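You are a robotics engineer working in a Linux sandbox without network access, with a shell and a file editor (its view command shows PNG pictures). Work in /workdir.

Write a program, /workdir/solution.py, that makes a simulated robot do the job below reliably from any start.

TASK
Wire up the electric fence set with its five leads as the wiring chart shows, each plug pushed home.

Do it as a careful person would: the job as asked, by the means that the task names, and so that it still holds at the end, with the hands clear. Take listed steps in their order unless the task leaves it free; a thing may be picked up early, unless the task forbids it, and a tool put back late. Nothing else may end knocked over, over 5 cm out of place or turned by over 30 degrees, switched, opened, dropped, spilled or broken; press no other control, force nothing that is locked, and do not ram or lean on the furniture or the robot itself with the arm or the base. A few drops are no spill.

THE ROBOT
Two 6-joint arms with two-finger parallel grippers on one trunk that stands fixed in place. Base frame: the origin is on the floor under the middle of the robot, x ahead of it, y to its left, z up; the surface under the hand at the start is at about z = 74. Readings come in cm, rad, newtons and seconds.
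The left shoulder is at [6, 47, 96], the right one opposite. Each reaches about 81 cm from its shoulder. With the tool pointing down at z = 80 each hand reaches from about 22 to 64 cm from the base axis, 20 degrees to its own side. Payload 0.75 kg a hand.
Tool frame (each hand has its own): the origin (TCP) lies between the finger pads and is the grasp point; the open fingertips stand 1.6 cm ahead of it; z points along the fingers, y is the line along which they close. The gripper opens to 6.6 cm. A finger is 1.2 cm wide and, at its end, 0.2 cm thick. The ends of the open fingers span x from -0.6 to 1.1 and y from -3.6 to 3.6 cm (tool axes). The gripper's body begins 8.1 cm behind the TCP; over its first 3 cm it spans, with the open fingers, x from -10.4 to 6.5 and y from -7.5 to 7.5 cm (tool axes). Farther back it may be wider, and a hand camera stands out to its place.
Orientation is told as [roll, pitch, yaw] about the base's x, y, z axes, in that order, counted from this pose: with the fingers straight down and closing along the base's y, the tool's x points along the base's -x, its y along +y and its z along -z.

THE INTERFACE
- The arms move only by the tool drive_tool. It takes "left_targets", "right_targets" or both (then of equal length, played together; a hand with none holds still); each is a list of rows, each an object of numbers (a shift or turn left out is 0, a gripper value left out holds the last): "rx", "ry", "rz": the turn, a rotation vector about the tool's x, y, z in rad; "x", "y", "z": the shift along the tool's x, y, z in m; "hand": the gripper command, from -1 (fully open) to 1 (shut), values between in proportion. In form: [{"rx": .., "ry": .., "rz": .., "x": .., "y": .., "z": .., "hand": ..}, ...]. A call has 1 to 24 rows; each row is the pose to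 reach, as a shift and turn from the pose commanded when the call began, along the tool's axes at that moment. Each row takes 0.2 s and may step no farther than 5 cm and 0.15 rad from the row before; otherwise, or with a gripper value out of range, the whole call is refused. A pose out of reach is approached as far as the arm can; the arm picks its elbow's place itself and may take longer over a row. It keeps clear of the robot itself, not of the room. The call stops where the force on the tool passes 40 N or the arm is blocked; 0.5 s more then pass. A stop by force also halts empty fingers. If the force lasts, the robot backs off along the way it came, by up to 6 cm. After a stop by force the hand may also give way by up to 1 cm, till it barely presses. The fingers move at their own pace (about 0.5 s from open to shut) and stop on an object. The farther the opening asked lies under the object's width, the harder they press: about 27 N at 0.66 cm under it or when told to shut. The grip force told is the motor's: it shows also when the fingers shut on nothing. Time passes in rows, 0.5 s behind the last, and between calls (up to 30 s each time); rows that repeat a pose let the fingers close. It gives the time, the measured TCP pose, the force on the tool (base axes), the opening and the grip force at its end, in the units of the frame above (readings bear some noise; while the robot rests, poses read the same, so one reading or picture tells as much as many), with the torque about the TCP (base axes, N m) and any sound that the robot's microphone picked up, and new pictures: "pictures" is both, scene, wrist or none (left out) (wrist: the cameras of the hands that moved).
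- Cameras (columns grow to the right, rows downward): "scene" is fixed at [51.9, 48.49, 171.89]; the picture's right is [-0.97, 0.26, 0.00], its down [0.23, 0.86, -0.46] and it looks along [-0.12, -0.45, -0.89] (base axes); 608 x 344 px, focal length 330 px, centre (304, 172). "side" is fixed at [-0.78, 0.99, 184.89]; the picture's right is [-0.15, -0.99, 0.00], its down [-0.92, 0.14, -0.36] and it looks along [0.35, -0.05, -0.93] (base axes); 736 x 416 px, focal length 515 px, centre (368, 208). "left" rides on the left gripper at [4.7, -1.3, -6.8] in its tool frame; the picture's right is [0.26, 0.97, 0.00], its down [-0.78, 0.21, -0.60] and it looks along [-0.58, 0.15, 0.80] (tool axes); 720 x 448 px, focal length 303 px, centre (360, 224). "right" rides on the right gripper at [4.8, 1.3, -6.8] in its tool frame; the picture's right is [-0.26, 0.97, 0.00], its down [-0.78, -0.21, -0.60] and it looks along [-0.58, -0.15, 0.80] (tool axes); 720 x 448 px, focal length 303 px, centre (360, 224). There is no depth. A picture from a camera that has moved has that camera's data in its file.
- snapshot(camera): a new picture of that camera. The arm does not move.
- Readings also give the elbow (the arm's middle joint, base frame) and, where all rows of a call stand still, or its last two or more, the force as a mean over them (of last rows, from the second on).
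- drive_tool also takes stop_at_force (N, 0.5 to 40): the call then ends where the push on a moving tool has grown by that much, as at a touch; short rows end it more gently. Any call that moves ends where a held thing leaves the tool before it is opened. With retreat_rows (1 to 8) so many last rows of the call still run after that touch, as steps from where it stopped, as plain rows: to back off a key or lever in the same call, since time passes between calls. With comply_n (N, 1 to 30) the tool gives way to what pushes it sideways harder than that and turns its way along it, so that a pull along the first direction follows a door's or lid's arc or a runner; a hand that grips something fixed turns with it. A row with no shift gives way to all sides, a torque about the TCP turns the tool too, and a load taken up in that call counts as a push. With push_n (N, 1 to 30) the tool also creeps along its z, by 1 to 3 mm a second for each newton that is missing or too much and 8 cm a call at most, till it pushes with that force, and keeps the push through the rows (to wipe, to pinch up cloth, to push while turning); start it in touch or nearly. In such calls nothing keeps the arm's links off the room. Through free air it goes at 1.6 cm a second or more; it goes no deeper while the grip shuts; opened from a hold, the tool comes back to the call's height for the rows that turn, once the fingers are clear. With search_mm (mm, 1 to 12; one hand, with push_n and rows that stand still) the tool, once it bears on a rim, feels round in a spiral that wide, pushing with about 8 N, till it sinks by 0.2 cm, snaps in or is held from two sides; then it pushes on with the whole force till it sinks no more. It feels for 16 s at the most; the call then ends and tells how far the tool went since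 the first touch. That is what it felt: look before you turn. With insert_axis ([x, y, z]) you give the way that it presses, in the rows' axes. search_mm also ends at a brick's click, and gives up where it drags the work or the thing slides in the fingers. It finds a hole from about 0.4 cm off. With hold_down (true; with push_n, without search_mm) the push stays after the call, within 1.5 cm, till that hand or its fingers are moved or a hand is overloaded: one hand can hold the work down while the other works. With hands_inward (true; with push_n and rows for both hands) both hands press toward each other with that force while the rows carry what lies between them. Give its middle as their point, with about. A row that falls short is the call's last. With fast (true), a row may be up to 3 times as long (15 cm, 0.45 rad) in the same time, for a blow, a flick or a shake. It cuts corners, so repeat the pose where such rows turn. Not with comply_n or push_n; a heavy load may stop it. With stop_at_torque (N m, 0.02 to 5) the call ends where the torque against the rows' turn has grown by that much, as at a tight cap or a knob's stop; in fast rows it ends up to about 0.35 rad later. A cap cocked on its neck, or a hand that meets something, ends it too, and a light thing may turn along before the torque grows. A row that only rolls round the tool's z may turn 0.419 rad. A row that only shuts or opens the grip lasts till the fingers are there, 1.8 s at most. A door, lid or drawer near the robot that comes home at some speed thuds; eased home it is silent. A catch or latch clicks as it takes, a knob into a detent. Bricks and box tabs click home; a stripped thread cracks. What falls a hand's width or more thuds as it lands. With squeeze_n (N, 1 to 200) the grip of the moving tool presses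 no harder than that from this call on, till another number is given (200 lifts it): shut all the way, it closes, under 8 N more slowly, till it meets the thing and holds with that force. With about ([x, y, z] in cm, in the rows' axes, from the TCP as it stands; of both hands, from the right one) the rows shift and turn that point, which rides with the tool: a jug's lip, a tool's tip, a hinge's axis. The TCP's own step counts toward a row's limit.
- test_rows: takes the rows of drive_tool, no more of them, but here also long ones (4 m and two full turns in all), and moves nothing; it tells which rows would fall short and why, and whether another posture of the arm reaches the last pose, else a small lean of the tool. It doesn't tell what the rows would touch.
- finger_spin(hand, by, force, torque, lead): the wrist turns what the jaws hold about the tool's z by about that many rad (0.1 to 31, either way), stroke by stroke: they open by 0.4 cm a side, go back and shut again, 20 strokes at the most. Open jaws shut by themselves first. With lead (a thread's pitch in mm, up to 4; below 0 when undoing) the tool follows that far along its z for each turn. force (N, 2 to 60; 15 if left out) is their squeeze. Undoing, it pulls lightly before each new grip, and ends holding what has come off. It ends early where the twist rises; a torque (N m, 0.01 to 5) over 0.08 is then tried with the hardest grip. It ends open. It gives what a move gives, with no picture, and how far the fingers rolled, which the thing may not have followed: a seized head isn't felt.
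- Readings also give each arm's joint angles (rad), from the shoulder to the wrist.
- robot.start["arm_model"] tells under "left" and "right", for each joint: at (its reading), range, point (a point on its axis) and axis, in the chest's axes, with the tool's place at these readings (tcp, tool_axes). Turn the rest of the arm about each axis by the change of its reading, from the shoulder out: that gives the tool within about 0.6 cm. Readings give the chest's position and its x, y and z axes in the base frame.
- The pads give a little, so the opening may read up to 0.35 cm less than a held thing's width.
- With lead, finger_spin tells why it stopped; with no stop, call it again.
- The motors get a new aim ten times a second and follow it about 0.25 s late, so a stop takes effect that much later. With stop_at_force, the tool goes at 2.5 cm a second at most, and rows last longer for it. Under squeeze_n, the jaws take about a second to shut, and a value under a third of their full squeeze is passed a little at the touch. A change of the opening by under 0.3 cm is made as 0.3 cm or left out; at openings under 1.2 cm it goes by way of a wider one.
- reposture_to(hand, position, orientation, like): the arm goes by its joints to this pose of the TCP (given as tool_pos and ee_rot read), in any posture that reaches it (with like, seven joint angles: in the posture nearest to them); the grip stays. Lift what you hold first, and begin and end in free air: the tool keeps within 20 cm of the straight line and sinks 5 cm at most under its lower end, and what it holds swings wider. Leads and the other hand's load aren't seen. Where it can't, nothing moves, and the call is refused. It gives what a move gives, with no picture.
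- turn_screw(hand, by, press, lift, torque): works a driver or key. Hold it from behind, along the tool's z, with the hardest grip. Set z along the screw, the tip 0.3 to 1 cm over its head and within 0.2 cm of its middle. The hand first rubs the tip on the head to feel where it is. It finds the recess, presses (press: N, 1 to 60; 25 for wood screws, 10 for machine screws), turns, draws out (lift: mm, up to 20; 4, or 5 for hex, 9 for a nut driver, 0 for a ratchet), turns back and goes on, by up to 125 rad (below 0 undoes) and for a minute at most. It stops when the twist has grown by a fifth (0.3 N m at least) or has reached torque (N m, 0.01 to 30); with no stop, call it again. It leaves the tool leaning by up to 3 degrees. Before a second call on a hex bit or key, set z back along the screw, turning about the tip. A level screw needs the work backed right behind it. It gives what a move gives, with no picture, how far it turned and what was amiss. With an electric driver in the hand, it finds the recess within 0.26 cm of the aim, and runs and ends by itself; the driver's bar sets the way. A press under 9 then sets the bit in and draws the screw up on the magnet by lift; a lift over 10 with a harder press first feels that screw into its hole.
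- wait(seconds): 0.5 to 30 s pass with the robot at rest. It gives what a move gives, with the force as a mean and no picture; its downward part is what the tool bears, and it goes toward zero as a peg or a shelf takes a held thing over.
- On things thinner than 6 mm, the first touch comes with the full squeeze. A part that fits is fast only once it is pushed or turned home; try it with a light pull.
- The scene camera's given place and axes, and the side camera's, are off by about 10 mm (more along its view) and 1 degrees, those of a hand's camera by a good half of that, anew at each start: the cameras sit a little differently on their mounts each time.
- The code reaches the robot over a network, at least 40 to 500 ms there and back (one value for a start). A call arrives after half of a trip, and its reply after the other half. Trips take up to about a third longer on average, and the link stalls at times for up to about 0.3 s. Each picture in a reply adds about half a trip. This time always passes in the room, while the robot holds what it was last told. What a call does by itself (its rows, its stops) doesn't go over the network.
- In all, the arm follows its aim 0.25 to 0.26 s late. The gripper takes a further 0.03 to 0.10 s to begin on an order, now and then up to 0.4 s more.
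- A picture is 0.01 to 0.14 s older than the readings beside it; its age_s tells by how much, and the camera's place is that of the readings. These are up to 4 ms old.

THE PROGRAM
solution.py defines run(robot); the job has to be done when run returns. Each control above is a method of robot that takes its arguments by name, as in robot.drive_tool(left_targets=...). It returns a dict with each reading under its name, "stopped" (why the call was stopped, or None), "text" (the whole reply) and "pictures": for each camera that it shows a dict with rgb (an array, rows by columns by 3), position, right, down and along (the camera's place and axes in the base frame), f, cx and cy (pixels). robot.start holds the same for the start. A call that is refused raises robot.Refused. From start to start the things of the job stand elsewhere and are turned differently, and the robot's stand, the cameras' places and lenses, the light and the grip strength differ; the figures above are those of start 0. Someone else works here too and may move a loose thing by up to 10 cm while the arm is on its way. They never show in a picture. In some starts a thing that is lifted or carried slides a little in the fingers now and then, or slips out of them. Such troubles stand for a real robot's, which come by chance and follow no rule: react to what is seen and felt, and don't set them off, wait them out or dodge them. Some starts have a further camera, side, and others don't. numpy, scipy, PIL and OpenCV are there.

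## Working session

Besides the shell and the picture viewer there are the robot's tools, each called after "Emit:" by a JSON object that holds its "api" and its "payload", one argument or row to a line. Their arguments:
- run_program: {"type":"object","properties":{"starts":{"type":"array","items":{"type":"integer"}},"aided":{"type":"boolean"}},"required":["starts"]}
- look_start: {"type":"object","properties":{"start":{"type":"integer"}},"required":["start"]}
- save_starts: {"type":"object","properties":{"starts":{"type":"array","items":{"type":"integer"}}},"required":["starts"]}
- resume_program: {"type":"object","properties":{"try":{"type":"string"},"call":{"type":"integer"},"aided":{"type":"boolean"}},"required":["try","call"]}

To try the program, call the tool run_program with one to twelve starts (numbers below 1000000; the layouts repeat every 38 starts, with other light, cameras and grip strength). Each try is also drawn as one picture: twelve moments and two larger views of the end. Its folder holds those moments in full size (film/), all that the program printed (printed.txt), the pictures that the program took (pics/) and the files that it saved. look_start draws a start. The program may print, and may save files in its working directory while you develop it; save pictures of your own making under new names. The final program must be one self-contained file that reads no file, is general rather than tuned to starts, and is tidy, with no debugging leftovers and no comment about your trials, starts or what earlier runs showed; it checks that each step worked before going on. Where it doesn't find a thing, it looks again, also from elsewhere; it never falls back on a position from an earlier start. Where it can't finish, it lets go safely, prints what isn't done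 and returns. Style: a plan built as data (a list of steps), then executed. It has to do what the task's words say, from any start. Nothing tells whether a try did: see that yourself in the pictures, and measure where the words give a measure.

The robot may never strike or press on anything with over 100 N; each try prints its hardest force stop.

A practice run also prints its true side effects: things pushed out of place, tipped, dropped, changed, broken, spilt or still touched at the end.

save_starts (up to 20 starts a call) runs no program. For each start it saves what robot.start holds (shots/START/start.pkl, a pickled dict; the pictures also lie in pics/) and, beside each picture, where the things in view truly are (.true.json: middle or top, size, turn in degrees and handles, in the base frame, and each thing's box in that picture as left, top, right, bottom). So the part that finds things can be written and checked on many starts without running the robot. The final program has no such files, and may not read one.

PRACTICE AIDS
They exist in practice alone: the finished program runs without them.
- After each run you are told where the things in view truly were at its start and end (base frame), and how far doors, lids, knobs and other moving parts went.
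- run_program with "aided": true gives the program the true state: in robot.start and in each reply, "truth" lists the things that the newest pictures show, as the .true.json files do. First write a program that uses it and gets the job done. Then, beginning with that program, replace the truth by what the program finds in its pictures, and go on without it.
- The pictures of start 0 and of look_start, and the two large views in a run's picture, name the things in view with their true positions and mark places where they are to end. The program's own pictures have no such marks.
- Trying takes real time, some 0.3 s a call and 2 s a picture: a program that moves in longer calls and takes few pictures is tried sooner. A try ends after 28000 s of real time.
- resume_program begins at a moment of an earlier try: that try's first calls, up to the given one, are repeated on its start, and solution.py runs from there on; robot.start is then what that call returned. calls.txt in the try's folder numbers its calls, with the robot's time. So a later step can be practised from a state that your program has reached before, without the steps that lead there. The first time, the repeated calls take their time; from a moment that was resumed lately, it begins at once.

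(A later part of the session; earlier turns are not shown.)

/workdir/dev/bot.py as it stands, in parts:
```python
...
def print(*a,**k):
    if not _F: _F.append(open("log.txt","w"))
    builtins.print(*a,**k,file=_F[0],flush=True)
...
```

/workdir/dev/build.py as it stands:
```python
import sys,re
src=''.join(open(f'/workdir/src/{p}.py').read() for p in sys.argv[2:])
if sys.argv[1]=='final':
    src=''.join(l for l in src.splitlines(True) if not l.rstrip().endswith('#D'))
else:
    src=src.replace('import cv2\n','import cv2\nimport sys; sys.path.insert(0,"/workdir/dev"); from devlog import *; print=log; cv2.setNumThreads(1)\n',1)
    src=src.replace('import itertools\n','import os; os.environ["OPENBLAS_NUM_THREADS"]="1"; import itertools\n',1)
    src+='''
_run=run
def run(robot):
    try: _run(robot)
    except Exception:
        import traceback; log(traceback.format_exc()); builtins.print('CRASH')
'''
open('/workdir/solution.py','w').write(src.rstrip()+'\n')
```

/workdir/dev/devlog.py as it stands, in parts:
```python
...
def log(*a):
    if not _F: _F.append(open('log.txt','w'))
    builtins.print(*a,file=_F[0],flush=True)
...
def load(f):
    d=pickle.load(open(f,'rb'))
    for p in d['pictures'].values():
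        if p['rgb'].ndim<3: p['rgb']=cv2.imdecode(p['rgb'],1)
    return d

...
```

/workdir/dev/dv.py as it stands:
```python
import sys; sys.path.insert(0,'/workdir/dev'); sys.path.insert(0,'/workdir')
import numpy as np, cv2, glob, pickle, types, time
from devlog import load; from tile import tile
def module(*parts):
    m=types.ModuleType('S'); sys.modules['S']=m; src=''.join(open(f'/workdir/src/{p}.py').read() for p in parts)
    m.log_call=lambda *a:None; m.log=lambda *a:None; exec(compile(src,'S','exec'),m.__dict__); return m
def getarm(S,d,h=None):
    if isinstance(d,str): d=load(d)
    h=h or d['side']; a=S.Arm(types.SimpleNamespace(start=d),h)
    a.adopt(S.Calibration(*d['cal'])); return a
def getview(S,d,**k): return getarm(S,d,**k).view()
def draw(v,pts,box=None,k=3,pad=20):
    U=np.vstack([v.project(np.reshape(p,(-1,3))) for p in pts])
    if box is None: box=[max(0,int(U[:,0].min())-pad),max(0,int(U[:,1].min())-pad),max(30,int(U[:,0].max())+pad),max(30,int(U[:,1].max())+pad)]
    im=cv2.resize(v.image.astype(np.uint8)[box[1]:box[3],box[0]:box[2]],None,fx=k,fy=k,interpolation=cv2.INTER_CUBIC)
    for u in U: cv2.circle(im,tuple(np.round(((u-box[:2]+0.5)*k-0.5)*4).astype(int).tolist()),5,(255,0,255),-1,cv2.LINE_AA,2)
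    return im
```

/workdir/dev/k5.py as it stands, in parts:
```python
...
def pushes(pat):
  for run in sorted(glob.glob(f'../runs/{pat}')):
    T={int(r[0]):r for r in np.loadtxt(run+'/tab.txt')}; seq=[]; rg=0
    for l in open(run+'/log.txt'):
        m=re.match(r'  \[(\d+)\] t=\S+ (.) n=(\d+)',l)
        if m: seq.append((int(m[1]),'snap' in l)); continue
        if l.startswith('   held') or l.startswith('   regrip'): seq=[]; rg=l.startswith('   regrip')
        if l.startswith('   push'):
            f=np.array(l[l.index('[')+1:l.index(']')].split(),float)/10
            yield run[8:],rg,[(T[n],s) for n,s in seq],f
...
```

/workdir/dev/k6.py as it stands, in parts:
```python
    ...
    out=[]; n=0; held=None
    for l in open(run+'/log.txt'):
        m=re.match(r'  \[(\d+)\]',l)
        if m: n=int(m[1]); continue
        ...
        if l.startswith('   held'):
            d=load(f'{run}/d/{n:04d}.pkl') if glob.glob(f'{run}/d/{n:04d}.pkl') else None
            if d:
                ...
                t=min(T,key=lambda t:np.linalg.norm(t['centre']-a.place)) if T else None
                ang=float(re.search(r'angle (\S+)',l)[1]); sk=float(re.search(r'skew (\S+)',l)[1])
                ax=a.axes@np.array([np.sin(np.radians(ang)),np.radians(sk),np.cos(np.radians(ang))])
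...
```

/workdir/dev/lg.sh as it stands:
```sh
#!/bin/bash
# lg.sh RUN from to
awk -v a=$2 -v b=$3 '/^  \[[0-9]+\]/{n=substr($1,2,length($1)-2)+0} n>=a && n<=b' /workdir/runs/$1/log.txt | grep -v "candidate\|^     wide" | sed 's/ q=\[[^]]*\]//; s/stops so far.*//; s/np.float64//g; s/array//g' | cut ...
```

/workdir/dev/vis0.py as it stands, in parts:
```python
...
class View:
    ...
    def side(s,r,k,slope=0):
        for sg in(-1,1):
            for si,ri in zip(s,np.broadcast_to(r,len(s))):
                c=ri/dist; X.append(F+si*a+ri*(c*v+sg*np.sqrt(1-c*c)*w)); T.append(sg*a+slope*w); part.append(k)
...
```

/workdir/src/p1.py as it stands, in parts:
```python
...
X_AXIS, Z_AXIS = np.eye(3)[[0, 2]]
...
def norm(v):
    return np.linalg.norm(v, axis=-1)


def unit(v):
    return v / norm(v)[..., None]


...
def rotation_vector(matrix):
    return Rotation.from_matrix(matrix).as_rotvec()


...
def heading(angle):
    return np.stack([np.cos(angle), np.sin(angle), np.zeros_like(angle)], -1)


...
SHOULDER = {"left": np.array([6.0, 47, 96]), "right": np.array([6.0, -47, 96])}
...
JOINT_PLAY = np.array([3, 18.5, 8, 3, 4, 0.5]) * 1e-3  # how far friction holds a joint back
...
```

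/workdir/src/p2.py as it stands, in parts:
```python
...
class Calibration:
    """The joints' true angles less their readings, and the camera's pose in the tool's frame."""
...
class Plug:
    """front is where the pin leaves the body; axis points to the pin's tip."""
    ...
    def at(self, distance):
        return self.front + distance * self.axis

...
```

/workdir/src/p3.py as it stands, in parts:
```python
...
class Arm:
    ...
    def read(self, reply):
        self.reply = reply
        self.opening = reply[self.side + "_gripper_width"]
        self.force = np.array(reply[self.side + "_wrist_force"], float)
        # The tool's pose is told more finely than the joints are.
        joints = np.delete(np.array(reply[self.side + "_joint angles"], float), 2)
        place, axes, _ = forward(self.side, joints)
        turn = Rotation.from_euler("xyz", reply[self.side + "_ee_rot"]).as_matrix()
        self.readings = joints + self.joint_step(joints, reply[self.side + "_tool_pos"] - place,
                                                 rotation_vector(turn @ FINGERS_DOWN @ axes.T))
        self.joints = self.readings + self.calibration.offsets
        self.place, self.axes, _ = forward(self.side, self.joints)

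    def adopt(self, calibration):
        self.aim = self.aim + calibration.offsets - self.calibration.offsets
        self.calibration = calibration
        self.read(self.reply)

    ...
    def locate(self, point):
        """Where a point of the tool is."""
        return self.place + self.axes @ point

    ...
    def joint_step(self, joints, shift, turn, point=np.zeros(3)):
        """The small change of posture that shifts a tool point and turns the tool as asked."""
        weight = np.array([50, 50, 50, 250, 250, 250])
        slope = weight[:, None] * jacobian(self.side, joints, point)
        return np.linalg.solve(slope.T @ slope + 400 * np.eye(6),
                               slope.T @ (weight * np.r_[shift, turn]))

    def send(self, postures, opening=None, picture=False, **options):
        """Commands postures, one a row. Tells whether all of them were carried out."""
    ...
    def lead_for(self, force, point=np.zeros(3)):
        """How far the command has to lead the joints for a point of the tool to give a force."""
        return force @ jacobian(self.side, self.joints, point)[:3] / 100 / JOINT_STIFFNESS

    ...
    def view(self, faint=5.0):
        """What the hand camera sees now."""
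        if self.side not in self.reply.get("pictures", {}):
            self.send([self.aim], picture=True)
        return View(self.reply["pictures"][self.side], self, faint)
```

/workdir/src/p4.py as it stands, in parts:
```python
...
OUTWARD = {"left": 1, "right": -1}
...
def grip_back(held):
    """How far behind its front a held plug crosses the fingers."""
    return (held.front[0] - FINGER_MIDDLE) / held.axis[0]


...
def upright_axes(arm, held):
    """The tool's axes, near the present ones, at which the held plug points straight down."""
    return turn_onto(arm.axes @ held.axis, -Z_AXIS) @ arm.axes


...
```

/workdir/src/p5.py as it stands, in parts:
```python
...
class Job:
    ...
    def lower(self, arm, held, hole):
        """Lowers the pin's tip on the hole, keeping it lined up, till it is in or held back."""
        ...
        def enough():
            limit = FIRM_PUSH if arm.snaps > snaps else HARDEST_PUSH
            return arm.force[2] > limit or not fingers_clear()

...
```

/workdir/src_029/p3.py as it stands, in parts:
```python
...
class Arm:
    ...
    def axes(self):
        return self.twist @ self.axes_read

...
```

```bash
cd /workdir/dev && cat > mkpoints.py <<'EOF'
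from dv import *
import re
P=[]
for run in sorted(glob.glob('../runs/037_*')):
    T={int(r[0]):r for r in np.loadtxt(run+'/tab.txt')}; n=0; prev=''
    for l in open(run+'/log.txt'):
        m=re.match(r'  \[(\d+)\]',l)
        vec=lambda s:np.array(s[s.index('[')+1:s.index(']')].split(),float)
        if m: n=int(m[1])
        if l.startswith('plug in'): col=l.split()[2]
        if l.startswith('   held'):
            ang=np.radians(float(re.search(r'angle (\S+)',l)[1])); sk=np.radians(float(re.search(r'skew (\S+)',l)[1]))
            held=(vec(l),np.array([np.sin(ang),sk,np.cos(ang)]))
        if l.startswith('   ring') and float(l.split()[-1])>0.42: hole=vec(l)
        if l.startswith('   miss') and prev.startswith('   ring'):
            d=load(f'{run}/d/{n:04d}.pkl')
            P.append(dict(run=run[8:],n=n,col=col,held=held,hole=hole,aim=T[n][9:15],t=d['t'],side=d['side'],pos=d[d['side']+'_tool_pos']))
        prev=l
pickle.dump(P,open('points.pkl','wb'))
for r in dict.fromkeys(p['run'] for p in P): print(r,[(p['n'],p['side'][0]) for p in P if p['run']==r][:3])
EOF
python mkpoints.py
cat > ../src/x_push.py <<'EOF'


def run(robot):
    st=robot.start
    p=min(pickle.load(open('/workdir/dev/points.pkl','rb')),key=lambda p:norm(np.array(st[p['side']+'_tool_pos'])-p['pos'])+0.1*abs(st['t']-p['t']))
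    d=load(f"/workdir/runs/{p['run']}/d/{p['n']:04d}.pkl"); side=p['side']
    st["pictures"]=dict.fromkeys(OUTWARD,d["pictures"][side]); job=Job(robot); st["pictures"]=dict(); arm=job.arms[side]; arm.adopt(Calibration(*d["cal"]))
    arm.aim=arm.joints+np.clip(p['aim']-arm.joints,-JOINT_PLAY,JOINT_PLAY)
    held=Plug(p['held'][0],unit(p['held'][1]),0.7); hole=p['hole']
    def truth():
        arm.view(); T=[t for t in arm.reply.get('truth',[]) if t['name']==p['col']+' jack plug']
        t=min(T,key=lambda t:norm(t['centre']-arm.place)); return "z%.1f/%d"%(t['centre'][2]-80.5,t['tilt'])
    def say(*a): log(*a); builtins.print(*a,file=open('/workdir/dev/push_results.txt','a'))
    env=dict(globals(),job=job,arm=arm,held=held,hole=hole,truth=truth,say=say,name=p['run'][4:]+side[0])
    exec(open('/workdir/dev/strategy.py').read(),env)
EOF
cat > strategy.py <<'EOF'
def push(arm,held,hole,wig,enough,rows=8):
    grip=held.at(-grip_back(held)); axes=upright_axes(arm,held); F=0; trim=np.zeros(6); top=0
    for k in range(40):
        here=arm.locate(grip)
        fix=arm.joint_step(arm.joints,(hole-here)*[1,1,0],rotation_vector(axes@arm.axes.T),grip)
        down=arm.joint_step(arm.joints,-Z_AXIS,np.zeros(3),grip)
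        trim+=0.3*fix
        goal=arm.joints+fix+trim+0.25*down+JOINT_PLAY*np.clip(down/0.01,-1,1)+arm.lead_for(-F*Z_AXIS,grip)
        R=[goal]*2
        if wig and F>=2:
            way=heading(np.array(k*np.pi/3+np.arctan2(*(arm.place-SHOULDER[arm.side])[1::-1])))
            R=[goal+arm.lead_for(wig*s*way,grip) for s in (1,1,0,-1,-1,0,0)]
        s0=arm.snaps
        ok=arm.send(R); sunk=here[2]-arm.locate(grip)[2]
        if not s0: top=max(top,arm.force[2])
        log("   F",F,"front",(arm.locate(held.front)-hole)*10,"grip",(arm.locate(grip)-hole)[:2]*10,"rot",np.degrees(rotation_vector(axes@arm.axes.T)))
        if not ok or enough(): break
        if sunk<0.08: F+=2
        if F>30: break
    return "k%d F%d top%.0f front%.1f snap%d"%(k,F,top,(arm.locate(held.front)-hole)[2],arm.snaps)
WIG=0
job.lower(arm,held,hole)
depth=lambda:(hole-arm.locate(held.tip))[2]
d0=depth()
r=push(arm,held,hole,WIG,lambda:arm.force[2]>(23 if arm.snaps else 32) or depth()>3.5)
say(name,"wig",WIG,"entry %.2f"%d0,r,truth())
EOF
cd .. && python dev/build.py dev p1 p2 p3 p4 p5 x_push
```

```text
037_start0 [(53, 'l'), (148, 'l'), (195, 'r')]
037_start12 [(32, 'l'), (118, 'l'), (194, 'r')]
037_start15 [(44, 'l'), (162, 'l'), (257, 'r')]
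037_start20 [(31, 'l'), (118, 'r'), (194, 'r')]
037_start23 [(43, 'r'), (128, 'r'), (188, 'l')]
037_start3 [(31, 'l'), (121, 'l'), (173, 'r')]
037_start30 [(36, 'l'), (100, 'l'), (150, 'r')]
037_start4 [(31, 'l'), (126, 'l'), (178, 'r')]
037_start6 [(32, 'l'), (165, 'l'), (214, 'l')]
037_start9 [(33, 'r'), (122, 'r'), (168, 'l')]
```

Emit:
{"api": "resume_program", "payload": {
  "try": "037_start12",
  "call": 32,
  "aided": true
}}

```text
start 12: the program ran to its end; ended at 104 s after 25 calls; force stops 0; side effects: fence yellow lead b is still touched; picture: runs/038_start12/film.png
truly, at the start (base frame, cm): yellow lead middle [39.1, 17.0, 74.3]; yellow jack plug middle [38.2, 34.7, 74.7], turned -177.0 degrees; yellow jack plug middle [40.1, -0.6, 74.7], turned -177.0 degrees; blue lead middle [32.2, 13.1, 74.3]; blue jack plug middle [32.1, 30.7, 74.7], turned -180.0 degrees; blue jack plug middle [32.2, -4.6, 74.7], turned -180.0 degrees; black lead middle [24.6, -12.0, 74.3]; black jack plug middle [27.2, 2.0, 74.7], turned 170.0 degrees; black jack plug middle [22.1, -25.9, 74.7], turned 170.0 degrees; red lead middle [37.0, -39.3, 74.7]; red jack plug middle [36.8, -21.5, 74.7], turned -175.0 degrees; red jack plug middle [39.7, -56.8, 74.7], turned -175.0 degrees; green lead middle [38.5, -28.7, 74.3]; green jack plug middle [40.6, -11.1, 74.7], turned 173.0 degrees; green jack plug middle [36.4, -46.3, 74.7], turned 173.0 degrees; wiring chart middle [72.9, -15.0, 87.4], turned -89.0 degrees
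truly, at the end (base frame, cm): yellow lead middle [47.4, 17.0, 81.8]; yellow jack plug middle [39.2, 30.0, 74.7], turned -124.0 degrees; yellow jack plug middle [50.0, 6.2, 80.5], turned 94.0 degrees; blue lead middle [32.2, 13.1, 74.3]; blue jack plug middle [32.1, 30.7, 74.7], turned -180.0 degrees; blue jack plug middle [32.2, -4.6, 74.7], turned -180.0 degrees; black lead middle [24.6, -12.0, 74.3]; black jack plug middle [27.2, 2.0, 74.7], turned 170.0 degrees; black jack plug middle [22.1, -25.9, 74.7], turned 170.0 degrees; red lead middle [37.0, -39.3, 74.7]; red jack plug middle [36.8, -21.5, 74.7], turned -175.0 degrees; red jack plug middle [39.7, -56.8, 74.7], turned -175.0 degrees; green lead middle [38.5, -28.7, 74.3]; green jack plug middle [40.6, -11.1, 74.7], turned 173.0 degrees; green jack plug middle [36.4, -46.3, 74.7], turned 173.0 degrees; wiring chart middle [72.9, -15.0, 87.4], turned -89.0 degrees
```

Emit:
{"api": "resume_program", "payload": {
  "try": "037_start20",
  "call": 31,
  "aided": true
}}

```text
start 20: the program ran to its end; ended at 138 s after 37 calls; force stops 0; side effects: fence yellow lead a is still touched; picture: runs/039_start20/film.png
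truly, at the start (base frame, cm): yellow lead middle [40.1, 11.1, 74.3]; yellow jack plug middle [38.5, 28.7, 74.7], turned -175.0 degrees; yellow jack plug middle [41.7, -6.6, 74.7], turned -175.0 degrees; blue lead middle [29.4, 12.6, 74.3]; blue jack plug middle [25.9, 29.8, 74.7], turned -171.0 degrees; blue jack plug middle [31.4, -5.1, 74.7], turned -171.0 degrees; black lead middle [28.7, -6.8, 74.3]; black jack plug middle [28.8, 7.4, 74.7], turned 180.0 degrees; black jack plug middle [28.7, -21.0, 74.7], turned 180.0 degrees; red lead middle [31.0, -37.4, 74.3]; red jack plug middle [33.4, -19.9, 74.7], turned 172.0 degrees; red jack plug middle [28.6, -54.9, 74.7], turned 172.0 degrees; green lead middle [38.3, -32.7, 74.3]; green jack plug middle [40.5, -15.1, 74.7], turned 173.0 degrees; green jack plug middle [36.2, -50.2, 74.7], turned 173.0 degrees
truly, at the end (base frame, cm): yellow lead middle [47.2, 12.7, 82.2]; yellow jack plug middle [49.9, 22.5, 80.5], turned -91.0 degrees; yellow jack plug middle [41.8, -1.1, 74.7], turned 128.0 degrees; blue lead middle [29.4, 12.6, 74.3]; blue jack plug middle [25.9, 29.8, 74.7], turned -171.0 degrees; blue jack plug middle [31.4, -5.1, 74.7], turned -171.0 degrees; black lead middle [28.7, -6.8, 74.3]; black jack plug middle [28.8, 7.4, 74.7], turned 180.0 degrees; black jack plug middle [28.7, -21.0, 74.7], turned 180.0 degrees; red lead middle [31.0, -37.4, 74.3]; red jack plug middle [33.4, -19.9, 74.7], turned 172.0 degrees; red jack plug middle [28.6, -54.9, 74.7], turned 172.0 degrees; green lead middle [38.3, -32.7, 74.3]; green jack plug middle [40.5, -15.1, 74.7], turned 173.0 degrees; green jack plug middle [36.2, -50.2, 74.7], turned 173.0 degrees
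```

Emit:
{"api": "resume_program", "payload": {
  "try": "037_start9",
  "call": 33,
  "aided": true
}}

```text
start 9: the program ran to its end; ended at 103 s after 24 calls; force stops 0; side effects: fence green lead b is still touched; picture: runs/040_start9/film.png
truly, at the start (base frame, cm): yellow lead middle [38.6, 15.8, 74.3]; yellow jack plug middle [39.2, 33.5, 74.7], turned 178.0 degrees; yellow jack plug middle [38.0, -1.9, 74.7], turned 178.0 degrees; blue lead middle [28.8, 9.3, 74.4]; blue jack plug middle [32.7, 26.4, 74.7], turned 165.0 degrees; blue jack plug middle [23.3, -7.7, 74.7], turned 165.0 degrees; black lead middle [26.1, -5.4, 74.3]; black jack plug middle [26.9, 8.8, 74.7], turned 176.0 degrees; black jack plug middle [25.2, -19.5, 74.7], turned 176.0 degrees; red lead middle [36.1, -39.8, 74.3]; red jack plug middle [32.7, -22.5, 74.7], turned -169.0 degrees; red jack plug middle [39.6, -57.2, 74.7], turned -169.0 degrees; green lead middle [39.0, -30.5, 74.3]; green jack plug middle [39.0, -12.8, 74.7], turned 180.0 degrees; green jack plug middle [39.0, -48.2, 74.7], turned -180.0 degrees; wiring chart middle [72.4, -10.8, 87.4], turned -86.0 degrees
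truly, at the end (base frame, cm): yellow lead middle [38.6, 15.8, 74.3]; yellow jack plug middle [39.2, 33.5, 74.7], turned 178.0 degrees; yellow jack plug middle [38.0, -1.9, 74.7], turned 178.0 degrees; blue lead middle [28.8, 9.3, 74.4]; blue jack plug middle [32.7, 26.4, 74.7], turned 165.0 degrees; blue jack plug middle [23.3, -7.7, 74.7], turned 165.0 degrees; black lead middle [26.1, -5.4, 74.3]; black jack plug middle [26.9, 8.8, 74.7], turned 176.0 degrees; black jack plug middle [25.2, -19.5, 74.7], turned 176.0 degrees; red lead middle [36.1, -39.8, 74.3]; red jack plug middle [32.7, -22.5, 74.7], turned -169.0 degrees; red jack plug middle [39.6, -57.2, 74.7], turned -168.0 degrees; green lead middle [47.6, -31.6, 81.7]; green jack plug middle [40.0, -18.0, 74.7], turned -64.0 degrees; green jack plug middle [50.0, -42.5, 80.5], turned 77.0 degrees; fence insulator middle [79.0, -60.0, 76.0], turned -90.0 degrees
```

```bash
cd /workdir; cat dev/push_results.txt; for d in $(ls -d runs/* | tail -3); do echo $d; grep "^   F\|Error\|^  \[" $d/log.txt | sed 's/ q=\[[^]]*\]//' | awk '/^  \[/{match($0,/F=\[[^]]*\]/); f=substr($0,RSTART,RLENGTH); s=($0~/snap/)?"snap":""; next}{print $0,f,s}' | cut -c1-140; done
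```

```text
start12l wig 0 entry 0.36 k18 F18 top16 front-0.1 snap1 z0.0/1
start20l wig 0 entry 0.30 k25 F20 top21 front-0.1 snap1 z0.0/2
start9r wig 0 entry 0.25 k14 F18 top26 front-0.1 snap1 z0.0/1
runs/038_start12
   F 0 front [ 0.21 -0.11 25.4 ] grip [ 0.21 -0.09] rot [ 0.11 -0.   -0.13] F=[-2  5  3] 
   F 0 front [ 0.16 -0.13 24.89] grip [ 0.19 -0.1 ] rot [ 0.09 -0.11 -0.13] F=[-2  5  2] 
   F 2 front [ 0.21  0.25 21.83] grip [0.23 0.24] rot [-0.04 -0.08  0.11] F=[0 2 4] 
   F 2 front [ 0.25  0.28 20.61] grip [0.29 0.26] rot [-0.11 -0.19  0.02] F=[-1  5  4] 
   F 2 front [ 0.17  0.19 19.13] grip [0.21 0.17] rot [-0.11 -0.18  0.12] F=[-1  4  5] 
   F 2 front [ 0.7   0.37 18.53] grip [0.72 0.4 ] rot [ 0.11 -0.1  -0.11] F=[-1  3  6] 
   F 4 front [ 0.17  0.56 14.26] grip [0.16 0.6 ] rot [ 0.16  0.01 -0.21] F=[1 2 5] 
   F 4 front [ 0.2   0.43 11.88] grip [0.19 0.44] rot [ 0.03  0.04 -0.07] F=[-1  5  8] 
   F 4 front [ 0.34  0.2  11.48] grip [0.31 0.17] rot [-0.15  0.12 -0.02] F=[-4  7  9] 
   F 6 front [ 0.4   0.13 10.9 ] grip [0.35 0.1 ] rot [-0.16  0.24  0.03] F=[-2  3 11] 
   F 8 front [ 0.39  0.26 10.47] grip [0.39 0.27] rot [ 0.02  0.04 -0.19] F=[ 0  4 13] 
   F 10 front [0.55 0.33 9.67] grip [0.57 0.34] rot [ 0.06 -0.08 -0.14] F=[ 0 -1 14] 
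   F 10 front [0.55 0.33 9.57] grip [0.57 0.35] rot [ 0.06 -0.08 -0.15] F=[-1  3 15] 
   F 12 front [0.26 0.69 2.78] grip [0.39 0.72] rot [ 0.12 -0.59  0.04] F=[ 7 -4 11] 
   F 12 front [-0.01  0.53 -0.6 ] grip [0.12 0.56] rot [ 0.12 -0.58  0.13] F=[ 1  3 16] snap
   F 12 front [ 0.16  0.47 -0.66] grip [0.15 0.51] rot [ 0.18  0.04 -0.18] F=[-3  6 19] 
   F 14 front [ 0.28  0.44 -0.76] grip [0.26 0.52] rot [ 0.34  0.07 -0.28] F=[ 0  2 20] 
   F 16 front [ 0.29  0.44 -0.75] grip [0.27 0.51] rot [ 0.29  0.08 -0.16] F=[ 0  5 23] 
   F 18 front [ 0.36  0.49 -0.76] grip [0.35 0.52] rot [ 0.13  0.04 -0.16] F=[-2  6 25] 
runs/039_start20
   F 0 front [ 0.74 -0.13 25.96] grip [ 0.71 -0.16] rot [-0.12  0.12 -0.13] F=[-2  2  5] 
   F 0 front [ 0.48 -0.03 25.01] grip [ 0.45 -0.05] rot [-0.08  0.13 -0.04] F=[0 1 2] 
   F 0 front [ 0.39 -0.13 24.81] grip [ 0.35 -0.15] rot [-0.08  0.13 -0.04] F=[0 0 2] 
   F 2 front [ 0.09  0.2  23.45] grip [0.05 0.19] rot [-0.04  0.14 -0.12] F=[ 3 -2  2] 
   F 2 front [ 0.11  0.22 23.07] grip [0.07 0.2 ] rot [-0.09  0.15 -0.05] F=[ 2 -1  4] 
   F 4 front [-0.01  0.33 21.39] grip [-0.04  0.33] rot [-0.02  0.1  -0.13] F=[ 5 -2  4] 
   F 4 front [-0.19  0.14 19.05] grip [-0.19  0.13] rot [-0.05  0.01  0.03] F=[1 1 6] 
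   F 4 front [-0.17  0.15 17.29] grip [-0.18  0.09] rot [-0.24  0.01  0.07] F=[-2  2  9] 
   F 4 front [-0.11  0.14 15.71] grip [-0.08  0.09] rot [-0.19 -0.09  0.06] F=[1 0 7] 
   F 4 front [ 0.32  0.21 13.66] grip [0.34 0.14] rot [-0.25 -0.08  0.06] F=[0 2 6] 
   F 4 front [ 0.37  0.27 11.82] grip [0.38 0.26] rot [-0.06 -0.06  0.06] F=[-3  3  9] 
   F 4 front [ 0.62  0.09 11.4 ] grip [0.57 0.11] rot [0.08 0.19 0.06] F=[-2  2 10] 
   F 6 front [ 0.63  0.25 11.01] grip [0.58 0.31] rot [0.2  0.19 0.02] F=[-1  1 11] 
   F 8 front [ 0.36  0.22 10.59] grip [0.34 0.29] rot [ 0.25  0.08 -0.04] F=[ 1  3 14] 
   F 10 front [ 0.45  0.22 10.28] grip [0.42 0.3 ] rot [ 0.33  0.08 -0.18] F=[ 1  0 14] 
   F 12 front [ 0.44  0.21 10.08] grip [0.41 0.31] rot [ 0.38  0.08 -0.25] F=[ 4  2 16] 
   F 14 front [0.44 0.14 9.59] grip [0.42 0.22] rot [ 0.32  0.08 -0.23] F=[ 4 -1 18] 
   F 16 front [0.49 0.21 9.37] grip [0.49 0.3 ] rot [ 0.33 -0.03 -0.23] F=[ 4  0 18] 
   F 18 front [0.5  0.24 9.09] grip [0.51 0.38] rot [ 0.56 -0.01 -0.29] F=[ 6 -1 20] 
   F 20 front [0.16 0.34 6.77] grip [0.25 0.45] rot [ 0.4  -0.36 -0.19] F=[11 -2 18] 
   F 20 front [0.14 0.37 5.78] grip [0.25 0.46] rot [ 0.35 -0.41 -0.18] F=[ 9 -3 19] 
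   F 20 front [0.33 0.48 4.01] grip [0.46 0.56] rot [ 0.29 -0.52 -0.05] F=[10 -1 20] 
   F 20 front [0.24 0.62 2.25] grip [0.37 0.7 ] rot [ 0.31 -0.51 -0.13] F=[12 -2 20] 
   F 20 front [0.22 0.36 1.21] grip [0.32 0.37] rot [ 0.06 -0.39 -0.02] F=[10 -1 21] 
   F 20 front [-0.15  0.34 -0.94] grip [-0.06  0.33] rot [-0.06 -0.38 -0.  ] F=[10  0 20] snap
   F 20 front [-0.02  0.28 -1.08] grip [0.   0.31] rot [ 0.1  -0.09 -0.17] F=[ 4  1 24] 
runs/040_start9
   F 0 front [-1.49  1.01 23.39] grip [-1.42  1.08] rot [ 0.25 -0.27 -0.32] F=[-9  0  4] 
   F 0 front [-0.83  0.46 20.53] grip [-0.72  0.53] rot [ 0.27 -0.43 -0.25] F=[-8 -1  6] 
   F 0 front [-0.1   0.27 19.47] grip [-0.06  0.33] rot [ 0.25 -0.18 -0.07] F=[-9 -2  8] 
   F 0 front [ 0.25  0.13 19.38] grip [0.26 0.19] rot [ 0.24 -0.05 -0.06] F=[-10  -2  10] 
   F 2 front [ 1.29 -0.29 19.36] grip [ 1.25 -0.25] rot [0.17 0.19 0.38] F=[-10  -1  11] 
   F 4 front [ 1.39 -0.29 19.36] grip [ 1.35 -0.25] rot [0.17 0.19 0.38] F=[-11  -2  11] 
   F 6 front [ 1.6  -0.27 19.26] grip [ 1.54 -0.24] rot [0.12 0.21 0.39] F=[-10  -1  15] 
   F 8 front [ 1.66 -0.32 19.15] grip [ 1.63 -0.3 ] rot [0.1  0.1  0.45] F=[-9 -2 16] 
   F 10 front [ 2.1  -0.54 19.  ] grip [ 2.09 -0.53] rot [0.05 0.05 0.23] F=[-8 -1 20] 
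   F 12 front [ 1.9  -0.55 18.96] grip [ 1.86 -0.57] rot [-0.07  0.15 -0.03] F=[-4 -3 22] 
   F 14 front [ 1.89 -0.47 18.84] grip [ 1.84 -0.51] rot [-0.15  0.18 -0.12] F=[-2 -3 24] 
   F 16 front [ 1.93 -0.49 18.86] grip [ 1.87 -0.53] rot [-0.13  0.24 -0.01] F=[-2 -3 26] 
   F 18 front [-2.46  0.72 11.33] grip [-2.19  0.59] rot [-0.5  -1.07  0.32] F=[ 9 -2 15] 
   F 18 front [-2.08  0.86  5.39] grip [-1.8   0.76] rot [-0.41 -1.12  0.  ] F=[ 6 -4 17] 
   F 18 front [-2.01  0.89 -0.69] grip [-1.83  0.75] rot [-0.55 -0.69 -0.01] F=[-4 -1 23] snap
```

```bash
cd /workdir/dev && sed -i 's/^WIG=0/WIG=5/' strategy.py && sed -i 's/^        if sunk<0.08: F+=2/        if sunk<0.08: F+=2; trim+=0.3*arm.lead_for(arm.force*[1,1,0],grip)*(F>4)/' strategy.py && cat > res.sh <<'EOF'
#!/bin/bash
cd /workdir; for d in $(ls -d runs/* | tail -$1); do echo $d; grep "^   F\|Error\|^  \[" $d/log.txt | sed 's/ q=\[[^]]*\]//' | awk '/^  \[/{match($0,/F=\[[^]]*\]/); f=substr($0,RSTART,RLENGTH); s=($0~/snap/)?"snap":""; next}{print $0,f,s}' | sed 's/grip.*rot/rot/' | cut -c1-140; done
EOF
chmod +x res.sh
```

```text
(no output)
```

Emit:
{"api": "resume_program", "payload": {
  "try": "037_start20",
  "call": 31,
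  "aided": true
}}

```text
start 20: the program ran to its end; ended at 152 s after 33 calls; force stops 0; side effects: fence yellow lead a is still touched; picture: runs/041_start20/film.png
truly, at the start (base frame, cm): yellow lead middle [40.1, 11.1, 74.3]; yellow jack plug middle [38.5, 28.7, 74.7], turned -175.0 degrees; yellow jack plug middle [41.7, -6.6, 74.7], turned -175.0 degrees; blue lead middle [29.4, 12.6, 74.3]; blue jack plug middle [25.9, 29.8, 74.7], turned -171.0 degrees; blue jack plug middle [31.4, -5.1, 74.7], turned -171.0 degrees; black lead middle [28.7, -6.8, 74.3]; black jack plug middle [28.8, 7.4, 74.7], turned 180.0 degrees; black jack plug middle [28.7, -21.0, 74.7], turned 180.0 degrees; red lead middle [31.0, -37.4, 74.3]; red jack plug middle [33.4, -19.9, 74.7], turned 172.0 degrees; red jack plug middle [28.6, -54.9, 74.7], turned 172.0 degrees; green lead middle [38.3, -32.7, 74.3]; green jack plug middle [40.5, -15.1, 74.7], turned 173.0 degrees; green jack plug middle [36.2, -50.2, 74.7], turned 173.0 degrees
truly, at the end (base frame, cm): yellow lead middle [47.2, 12.6, 82.1]; yellow jack plug middle [50.0, 22.5, 80.5], turned -92.0 degrees; yellow jack plug middle [41.8, -1.2, 74.7], turned 129.0 degrees; blue lead middle [29.4, 12.6, 74.3]; blue jack plug middle [25.9, 29.8, 74.7], turned -171.0 degrees; blue jack plug middle [31.4, -5.1, 74.7], turned -171.0 degrees; black lead middle [28.7, -6.8, 74.3]; black jack plug middle [28.8, 7.4, 74.7], turned 180.0 degrees; black jack plug middle [28.7, -21.0, 74.7], turned 180.0 degrees; red lead middle [31.0, -37.4, 74.3]; red jack plug middle [33.4, -19.9, 74.7], turned 172.0 degrees; red jack plug middle [28.6, -54.9, 74.7], turned 172.0 degrees; green lead middle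 [38.3, -32.7, 74.3]; green jack plug middle [40.5, -15.1, 74.7], turned 173.0 degrees; green jack plug middle [36.2, -50.2, 74.7], turned 173.0 degrees
```

Emit:
{"api": "resume_program", "payload": {
  "try": "037_start9",
  "call": 33,
  "aided": true
}}

```text
start 9: the program ran to its end; ended at 105 s after 21 calls; force stops 0; side effects: fence green lead b is still touched; picture: runs/042_start9/film.png
truly, at the start (base frame, cm): yellow lead middle [38.6, 15.8, 74.3]; yellow jack plug middle [39.2, 33.5, 74.7], turned 178.0 degrees; yellow jack plug middle [38.0, -1.9, 74.7], turned 178.0 degrees; blue lead middle [28.8, 9.3, 74.4]; blue jack plug middle [32.7, 26.4, 74.7], turned 165.0 degrees; blue jack plug middle [23.3, -7.7, 74.7], turned 165.0 degrees; black lead middle [26.1, -5.4, 74.3]; black jack plug middle [26.9, 8.8, 74.7], turned 176.0 degrees; black jack plug middle [25.2, -19.5, 74.7], turned 176.0 degrees; red lead middle [36.1, -39.8, 74.3]; red jack plug middle [32.7, -22.5, 74.7], turned -169.0 degrees; red jack plug middle [39.6, -57.2, 74.7], turned -169.0 degrees; green lead middle [39.0, -30.5, 74.3]; green jack plug middle [39.0, -12.8, 74.7], turned 180.0 degrees; green jack plug middle [39.0, -48.2, 74.7], turned -180.0 degrees; wiring chart middle [72.4, -10.8, 87.4], turned -86.0 degrees
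truly, at the end (base frame, cm): yellow lead middle [38.6, 15.8, 74.3]; yellow jack plug middle [39.2, 33.5, 74.7], turned 178.0 degrees; yellow jack plug middle [38.0, -1.9, 74.7], turned 178.0 degrees; blue lead middle [28.8, 9.3, 74.4]; blue jack plug middle [32.7, 26.4, 74.7], turned 165.0 degrees; blue jack plug middle [23.3, -7.7, 74.7], turned 165.0 degrees; black lead middle [26.1, -5.4, 74.3]; black jack plug middle [26.9, 8.8, 74.7], turned 176.0 degrees; black jack plug middle [25.2, -19.5, 74.7], turned 176.0 degrees; red lead middle [36.1, -39.8, 74.3]; red jack plug middle [32.7, -22.5, 74.7], turned -169.0 degrees; red jack plug middle [39.6, -57.2, 74.7], turned -168.0 degrees; green lead middle [47.7, -31.7, 81.7]; green jack plug middle [40.1, -18.1, 74.7], turned -53.0 degrees; green jack plug middle [50.0, -42.5, 80.5], turned 75.0 degrees; fence insulator middle [79.0, -60.0, 76.0], turned -90.0 degrees
```

Emit:
{"api": "resume_program", "payload": {
  "try": "037_start6",
  "call": 32,
  "aided": true
}}

```text
start 6: the program ran to its end; ended at 133 s after 24 calls; force stops 0; side effects: fence yellow lead b is still touched; picture: runs/043_start6/film.png
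truly, at the start (base frame, cm): yellow lead middle [41.4, 7.6, 74.3]; yellow jack plug middle [42.8, 25.2, 74.7], turned 175.0 degrees; yellow jack plug middle [40.1, -10.1, 74.7], turned 175.0 degrees; blue lead middle [35.2, 8.4, 74.3]; blue jack plug middle [34.8, 26.1, 74.7], turned -179.0 degrees; blue jack plug middle [35.7, -9.3, 74.7], turned -179.0 degrees; black lead middle [28.9, -26.8, 74.3]; black jack plug middle [30.5, -12.7, 74.7], turned 174.0 degrees; black jack plug middle [27.4, -40.9, 74.7], turned 174.0 degrees; red lead middle [34.7, -45.7, 74.4]; red jack plug middle [34.8, -27.9, 74.7], turned 178.0 degrees; red jack plug middle [34.9, -63.4, 74.7], turned -180.0 degrees; green lead middle [36.1, -42.2, 74.3]; green jack plug middle [41.0, -25.6, 74.7], turned 172.0 degrees; green jack plug middle [29.4, -58.4, 74.7], turned 161.0 degrees
truly, at the end (base frame, cm): yellow lead middle [48.0, 7.4, 81.7]; yellow jack plug middle [42.2, 21.9, 74.7], turned -133.0 degrees; yellow jack plug middle [50.0, -3.8, 80.5], turned 97.0 degrees; blue lead middle [35.2, 8.4, 74.3]; blue jack plug middle [34.8, 26.1, 74.7], turned -179.0 degrees; blue jack plug middle [35.7, -9.3, 74.7], turned -179.0 degrees; black lead middle [28.9, -26.8, 74.3]; black jack plug middle [30.5, -12.7, 74.7], turned 174.0 degrees; black jack plug middle [27.4, -40.9, 74.7], turned 174.0 degrees; red lead middle [34.7, -45.7, 74.4]; red jack plug middle [34.8, -27.9, 74.7], turned 178.0 degrees; red jack plug middle [34.9, -63.4, 74.7], turned -180.0 degrees; green lead middle [36.1, -42.2, 74.3]; green jack plug middle [41.0, -25.6, 74.7], turned 172.0 degrees; green jack plug middle [29.4, -58.4, 74.7], turned 161.0 degrees; wiring chart middle [72.6, -12.5, 87.4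], turned -86.0 degrees
```

```bash
cd /workdir; cat dev/push_results.txt; dev/res.sh 3
```

```text
start12l wig 0 entry 0.36 k18 F18 top16 front-0.1 snap1 z0.0/1
start20l wig 0 entry 0.30 k25 F20 top21 front-0.1 snap1 z0.0/2
start9r wig 0 entry 0.25 k14 F18 top26 front-0.1 snap1 z0.0/1
start20l wig 5 entry 0.31 k21 F20 top16 front-0.1 snap1 z0.0/1
start9r wig 5 entry 0.12 k10 F8 top26 front-0.1 snap1 z0.0/0
start6l wig 5 entry 0.52 k15 F14 top14 front-0.1 snap1 z0.0/0
runs/041_start20
   F 0 front [ 0.2   0.26 25.85] rot [-0.3   0.11 -0.08] F=[0 1 3] 
   F 0 front [ 0.14  0.17 25.09] rot [-0.31  0.12  0.02] F=[-2  2  3] 
   F 2 front [ 0.06  0.22 22.89] rot [-0.13 -0.04 -0.14] F=[1 2 2] 
   F 2 front [ 0.08  0.22 19.73] rot [-0.02  0.    0.1 ] F=[ 2 -2  2] 
   F 2 front [-0.13  0.35 18.54] rot [ 0.02  0.01 -0.04] F=[-2  2  5] 
   F 2 front [ 0.36  0.15 17.84] rot [ 0.11  0.01 -0.18] F=[-2  0  5] 
   F 4 front [ 0.1   0.49 13.51] rot [ 0.11 -0.19 -0.19] F=[1 0 3] 
   F 4 front [ 0.86 -0.16 10.91] rot [-0.27  0.04 -0.06] F=[-5  2  8] 
   F 4 front [ 0.98 -0.25 10.38] rot [-0.25  0.17  0.1 ] F=[0 1 7] 
   F 6 front [ 1.09 -0.02 10.1 ] rot [-0.03  0.18  0.03] F=[-1  2 11] 
   F 8 front [1.13 0.21 9.19] rot [ 0.57  0.15 -0.41] F=[ 1  1 13] 
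   F 8 front [0.97 0.46 9.06] rot [ 0.29  0.38 -0.24] F=[ 6 -3 10] 
   F 10 front [0.94 0.54 8.86] rot [ 0.23  0.26 -0.1 ] F=[ 0  0 15] 
   F 12 front [0.42 0.49 5.43] rot [ 0.08 -0.3   0.12] F=[ 7 -1 11] 
   F 12 front [0.58 0.25 4.17] rot [-0.21 -0.19  0.18] F=[ 4  0 13] 
   F 12 front [0.55 0.18 1.06] rot [ 0.08 -0.21  0.2 ] F=[ 5 -1 13] 
   F 12 front [0.65 0.25 0.76] rot [ 0.13  0.31 -0.13] F=[ 5  0 15] 
   F 14 front [ 0.52  0.41 -1.11] rot [ 0.18  0.15 -0.03] F=[ 5 -2 16] snap
   F 14 front [ 0.41  0.46 -1.17] rot [ 0.04  0.03 -0.15] F=[ 5 -2 15] 
   F 16 front [ 0.52  0.48 -1.26] rot [-0.03  0.02 -0.08] F=[ 2  0 18] 
   F 18 front [ 0.76  0.27 -1.39] rot [-0.1  -0.1  -0.05] F=[ 0  0 22] 
   F 20 front [ 0.77  0.3  -1.39] rot [ 0.1  -0.09 -0.11] F=[ 2  1 26] 
runs/042_start9
   F 0 front [-1.16  0.06 23.29] rot [-0.16 -0.64 -0.01] F=[ 0 -2  3] 
   F 0 front [-0.77  0.05 18.85] rot [-0.39 -0.55  0.46] F=[-5 -2  8] 
   F 0 front [-1.11  0.24 13.89] rot [-0.06 -0.51  0.32] F=[-2 -1  6] 
   F 0 front [-0.37  0.19 11.98] rot [ 0.21 -0.04  0.43] F=[-12  -1  14] 
   F 0 front [ 0.08  0.09 11.78] rot [0.17 0.1  0.39] F=[-18  -1  15] 
   F 2 front [ 0.51  0.3  11.66] rot [0.02 0.28 0.2 ] F=[-17  -1  20] 
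   F 4 front [ 0.51  0.3  11.56] rot [0.02 0.28 0.2 ] F=[-14  -1  21] 
   F 6 front [ 0.42  0.17 11.35] rot [-0.1   0.34  0.23] F=[-8  0 26] 
   F 8 front [-0.28  0.17  9.6 ] rot [-0.52 -0.05  0.18] F=[-2 -2 22] 
   F 8 front [-2.04  0.57 -0.02] rot [-0.41 -1.05  0.11] F=[ 5  0 10] snap
   F 8 front [-0.65  0.52 -1.05] rot [-0.39  0.1   0.32] F=[-7 -1 25] 
runs/043_start6
   F 0 front [-1.    0.09 20.51] rot [-0.3  -0.02  0.28] F=[-4  7  3] 
   F 0 front [-1.05 -0.03 19.37] rot [-0.23 -0.1   0.26] F=[-5  7  4] 
   F 0 front [ 0.06 -0.34 18.89] rot [-0.26  0.02  0.28] F=[-5  9  6] 
   F 2 front [ 1.11 -0.62 17.8 ] rot [-0.2   0.16 -0.13] F=[-6  8  8] 
   F 2 front [ 1.67 -0.9  17.68] rot [-0.08  0.22 -0.09] F=[-6  8  8] 
   F 4 front [ 1.73 -0.68 17.62] rot [-0.02  0.17 -0.28] F=[-6  6 12] 
   F 6 front [-0.56  0.21 12.15] rot [ 0.11 -0.39 -0.37] F=[0 1 9] 
   F 6 front [ 0.37 -0.08 10.42] rot [ 0.32 -0.21 -0.15] F=[ 0  2 12] 
   F 6 front [ 0.31 -0.38  9.86] rot [-0.08  0.16  0.26] F=[-1  2 14] 
   F 8 front [-0.19  0.45  4.58] rot [ 0.3  -0.33 -0.12] F=[ 2 -2 11] 
   F 8 front [-0.26  0.44  1.07] rot [ 0.2  -0.28 -0.07] F=[ 2 -4 10] snap
   F 8 front [-0.26  0.3  -0.57] rot [ 0.4  -0.01 -0.24] F=[ 2  0 13] 
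   F 8 front [ 0.5  -0.21 -0.93] rot [ 0.02  0.08 -0.34] F=[-7  9 18] 
   F 10 front [ 0.61  0.02 -0.86] rot [ 0.11  0.03 -0.65] F=[ 2 -3 18] 
   F 12 front [ 0.63  0.14 -1.02] rot [ 0.11  0.36 -0.2 ] F=[ 3 -3 21] 
   F 14 front [ 0.77  0.06 -1.14] rot [ 0.16  0.12 -0.13] F=[ 0 -1 25] 
```

```bash
cd /workdir && dev/lg.sh 037_start3 566 668 150 | grep -v "n=2 p=" | cut -c1-140 | head -70; grep -n "plug in red\|red plug" runs/037_start6/log.txt
```

```text
  [566] t=728 r n=4 p=[37.09 -1.27 75.45] e=[0.04 0.03 0.04] F=[0 1 0] w=1.26   
  [567] t=729 r n=4 p=[37.05 -1.53 78.41] e=[-0.02 -0.22 -1.29] F=[ 3  6 -4] w=1.26   
  [568] t=730 r n=1 p=[37.03 -1.56 78.43] e=[-0.    0.   -0.74] F=[ 4  6 -4] w=1.26 PIC  
   held [ 1.4  -0.04  2.03] back 1.33 depth 1.36 angle 60.0 skew -0.3 tip [ 3.99 -0.06  3.52] 0.51
  [569] t=736 r n=24 p=[42.37 -3.56 86.68] e=[-0.19  0.34 -0.67] F=[ 2  7 -2] w=1.26   
  [570] t=737 r n=4 p=[43.14 -3.92 88.06] e=[-0.31  0.37 -0.65] F=[ 3  8 -4] w=1.26   
  [571] t=739 r n=5 p=[45.27 -1.65 87.56] e=[-0.18  0.21  1.15] F=[-3 -7  2] w=1.26 PIC  
   held [ 1.58 -0.02  1.82] back 1.47 depth 1.19 angle 64.7 skew -0.3 tip [ 4.29 -0.03  3.1 ] 0.54
   ring [49.8  -4.31 80.12] moved [-0.11 -0.08 -0.1 ] 0.72
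  [572] t=741 r n=4 p=[47.14 -2.93 86.07] e=[-0.04  0.44  1.11] F=[-1 -1  2] w=1.26 PIC  
   held [ 1.58 -0.02  1.83] back 1.47 depth 1.19 angle 64.3 skew -0.5 tip [ 4.27 -0.04  3.12] 0.56
   ring [49.77 -4.31 80.09] moved [-0.03  0.   -0.04] 0.49
  [573] t=743 r n=4 p=[48.97 -4.22 85.66] e=[ 0.05  0.17 -1.04] F=[ 4  8 -4] w=1.26 PIC  
   held [ 1.58 -0.03  1.83] back 1.47 depth 1.20 angle 64.8 skew -0.7 tip [ 4.28 -0.07  3.1 ] 0.54
   ring [49.77 -4.3  80.14] moved [0.   0.01 0.06] 0.27
   miss [-1.75 -1.01 -3.72] held back 0.00
  [574] t=744 r n=1 p=[48.96 -4.24 85.66] e=[ 0.22 -0.01 -0.74] F=[ 4  7 -3] w=1.26   
   miss [-1.65 -0.76 -3.72] held back 0.00
  [575] t=745 r n=1 p=[48.8  -4.31 85.55] e=[ 0.06 -0.07 -0.86] F=[ 4  6 -3] w=1.26   
   miss [-0.04  0.08 -2.52] held back 0.00
  [576] t=746 r n=1 p=[48.78 -4.37 85.48] e=[0.26 0.23 1.36] F=[2 3 1] w=1.26   
   miss [-0.17  0.38 -1.9 ] held back 0.00
  [577] t=746 r n=1 p=[48.77 -4.27 85.52] e=[ 0.07 -0.    0.94] F=[-3 -7  2] w=1.26   
   miss [-0.17 -0.69 -2.33] held back 0.00
  [578] t=747 r n=1 p=[48.68 -4.31 85.34] e=[0.18 0.3  1.26] F=[1 1 3] w=1.26   
   miss [ 0.77 -0.26 -0.53] held back 0.00
  [579] t=748 r n=1 p=[48.75 -4.13 85.41] e=[-0.12  0.23  1.04] F=[-4 -5  2] w=1.26   
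   miss [ 0.13 -2.14 -1.21] held back 0.19
  [580] t=749 r n=1 p=[48.67 -4.3  85.33] e=[-0.2   0.04 -0.9 ] F=[ 2  8 -2] w=1.26   
   miss [ 0.8  -0.17 -0.44] held back 0.19
  [581] t=750 r n=1 p=[48.78 -4.27 85.36] e=[-0.08  0.07  1.  ] F=[-4 -4  3] w=1.26   
   miss [-0.44 -0.92 -0.77] held back 0.34
  [582] t=750 r n=1 p=[48.8  -4.27 85.32] e=[0.17 0.48 1.43] F=[0 2 3] w=1.26   
   miss [-0.64 -0.89 -0.37] held back 0.42
   entry depth -0.04
  [583] t=758 r n=3 p=[48.63 -3.96 83.44] e=[-0.04  0.72 -0.56] F=[-3 -1  5] w=1.26  stopped in row 3 (right hand): it sank and bears again,
  [584] t=759 r n=1 p=[48.63 -3.95 83.46] e=[-0.    0.01  0.02] F=[-2  0  4] w=1.26   
   felt depth 1.79
  [585] t=760 r n=1 p=[48.63 -3.94 83.48] e=[-0.    0.02  0.04] F=[-2 -2  4] w=1.26 PIC  
   held [ 1.59 -0.02  1.81] back 1.47 depth 1.19 angle 65.1 skew -0.2 tip [ 4.3  -0.03  3.07] 0.64
   push front over hole [-1.03  4.23 -8.02] snap False fingers 0.05 Fz 30.4
  [604] t=778 r n=1 p=[48.63 -3.89 81.56] e=[-0.06  0.06  0.07] F=[-2 -3  4] w=1.15 PIC  
   held [ 1.96 -0.07  1.8 ] back 1.91 depth 0.96 angle 63.7 skew -0.7 tip [ 4.64 -0.11  3.13] 0.35
  [605] t=780 r n=3 p=[48.63 -3.75 81.58] e=[-0.06  0.2   0.09] F=[-2 -3  4] w=2.33   
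  [606] t=782 r n=3 p=[48.89 -4.45 81.8 ] e=[-0.42 -0.42 -2.17] F=[ 0  2 -5] w=2.34   
  [608] t=785 r n=4 p=[49.01 -4.49 82.64] e=[-0.03 -0.18 -0.79] F=[3 6 0] w=1.25 PIC  
   regrip at height 0.00
   push front over hole [-0.37 -6.34 -9.42] snap False fingers 0.09 Fz 6.8
  [618] t=794 r n=1 p=[48.95 -4.99 81.73] e=[ 0.01 -0.02  0.02] F=[2 6 0] w=1.25   
  [619] t=795 r n=1 p=[48.95 -5.01 81.73] e=[ 0.01 -0.04  0.02] F=[3 6 0] w=1.25 PIC  
   held [0.72 0.02 1.46] back 0.54 depth 1.19 angle 59.6 skew -0.3 tip [3.29 0.01 2.97] 0.37
  [620] t=797 r n=3 p=[49.04 -5.33 81.76] e=[ 0.1  -0.36  0.05] F=[-1  0 -1] w=2.24   
  [621] t=798 r n=3 p=[49.18 -4.62 82.9 ] e=[ 0.09 -0.69 -1.33] F=[ 0 -1 -4] w=2.26   
  [622] t=799 r n=1 p=[49.02 -4.37 83.06] e=[ 0.14 -0.07  0.96] F=[-2 -5  1] w=2.26   
  [623] t=800 r n=4 p=[49.   -4.31 83.14] e=[ 0.11 -0.    0.92] F=[-3 -5  0] w=1.28 PIC  
   regrip at height 0.22
   push front over hole [-0.62  0.72 -7.74] snap False fingers 0.26 Fz 28.1
  [642] t=819 r n=1 p=[48.83 -4.26 81.91] e=[-0.06  0.04  0.04] F=[2 4 0] w=1.27 PIC  
   held [1.1  0.02 1.18] back 1.12 depth 0.45 angle 49.5 skew -1.8 tip [ 3.37 -0.07  3.12] 0.44
  [643] t=821 r n=3 p=[48.78 -4.33 81.84] e=[-0.11 -0.04 -0.03] F=[ 1  2 -2] w=2.27   
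  [644] t=822 r n=3 p=[48.8  -4.38 82.69] e=[-0.51 -0.34 -1.54] F=[ 0  1 -4] w=2.28   
  [645] t=823 r n=1 p=[49.01 -4.4  82.95] e=[-0.34 -0.2  -1.31] F=[-1 -1 -3] w=2.28   
  [646] t=824 r n=4 p=[49.1  -4.36 83.17] e=[-0.28 -0.12 -1.06] F=[2 2 0] w=1.28 PIC  
   regrip at height 0.26
   push front over hole [ 1.37  2.78 -9.17] snap False fingers 0.12 Fz 19.6
The black plug in REGULADOR CARGA is NOT home.
  [665] t=843 r n=3 p=[49.24 -3.82 82.18] e=[0.13 0.32 0.45] F=[-2 -3  1] w=2.58   
  [666] t=844 r n=3 p=[48.05 -3.77 83.82] e=[ 0.17  0.15 -0.62] F=[ 4  6 -5] w=2.58   
  [667] t=846 r n=4 p=[44.11 -4.2  86.76] e=[ 0.3   0.03 -0.67] F=[ 4  7 -3] w=2.58   
  [668] t=849 r n=15 p=[ 33.74 -50.03 103.95] e=[-0.2  -0.01 -0.81] F=[ 2  0 -4] w=2.58   
882:plug in red ELETRIFICADOR CERCA right [ 35.72 -40.53  74.73]
954:TROUBLE in the step 'plug in one end of the red lead': the red plug does not sit well in the fingers.
960:plug in red TESTE CERCA right [ 38.24 -79.3   74.5 ]
1053:The red plug in TESTE CERCA is home.
1063:plug in red ELETRIFICADOR CERCA right [ 32.46 -40.83  74.74]
1197:The red plug in ELETRIFICADOR CERCA is home.
```

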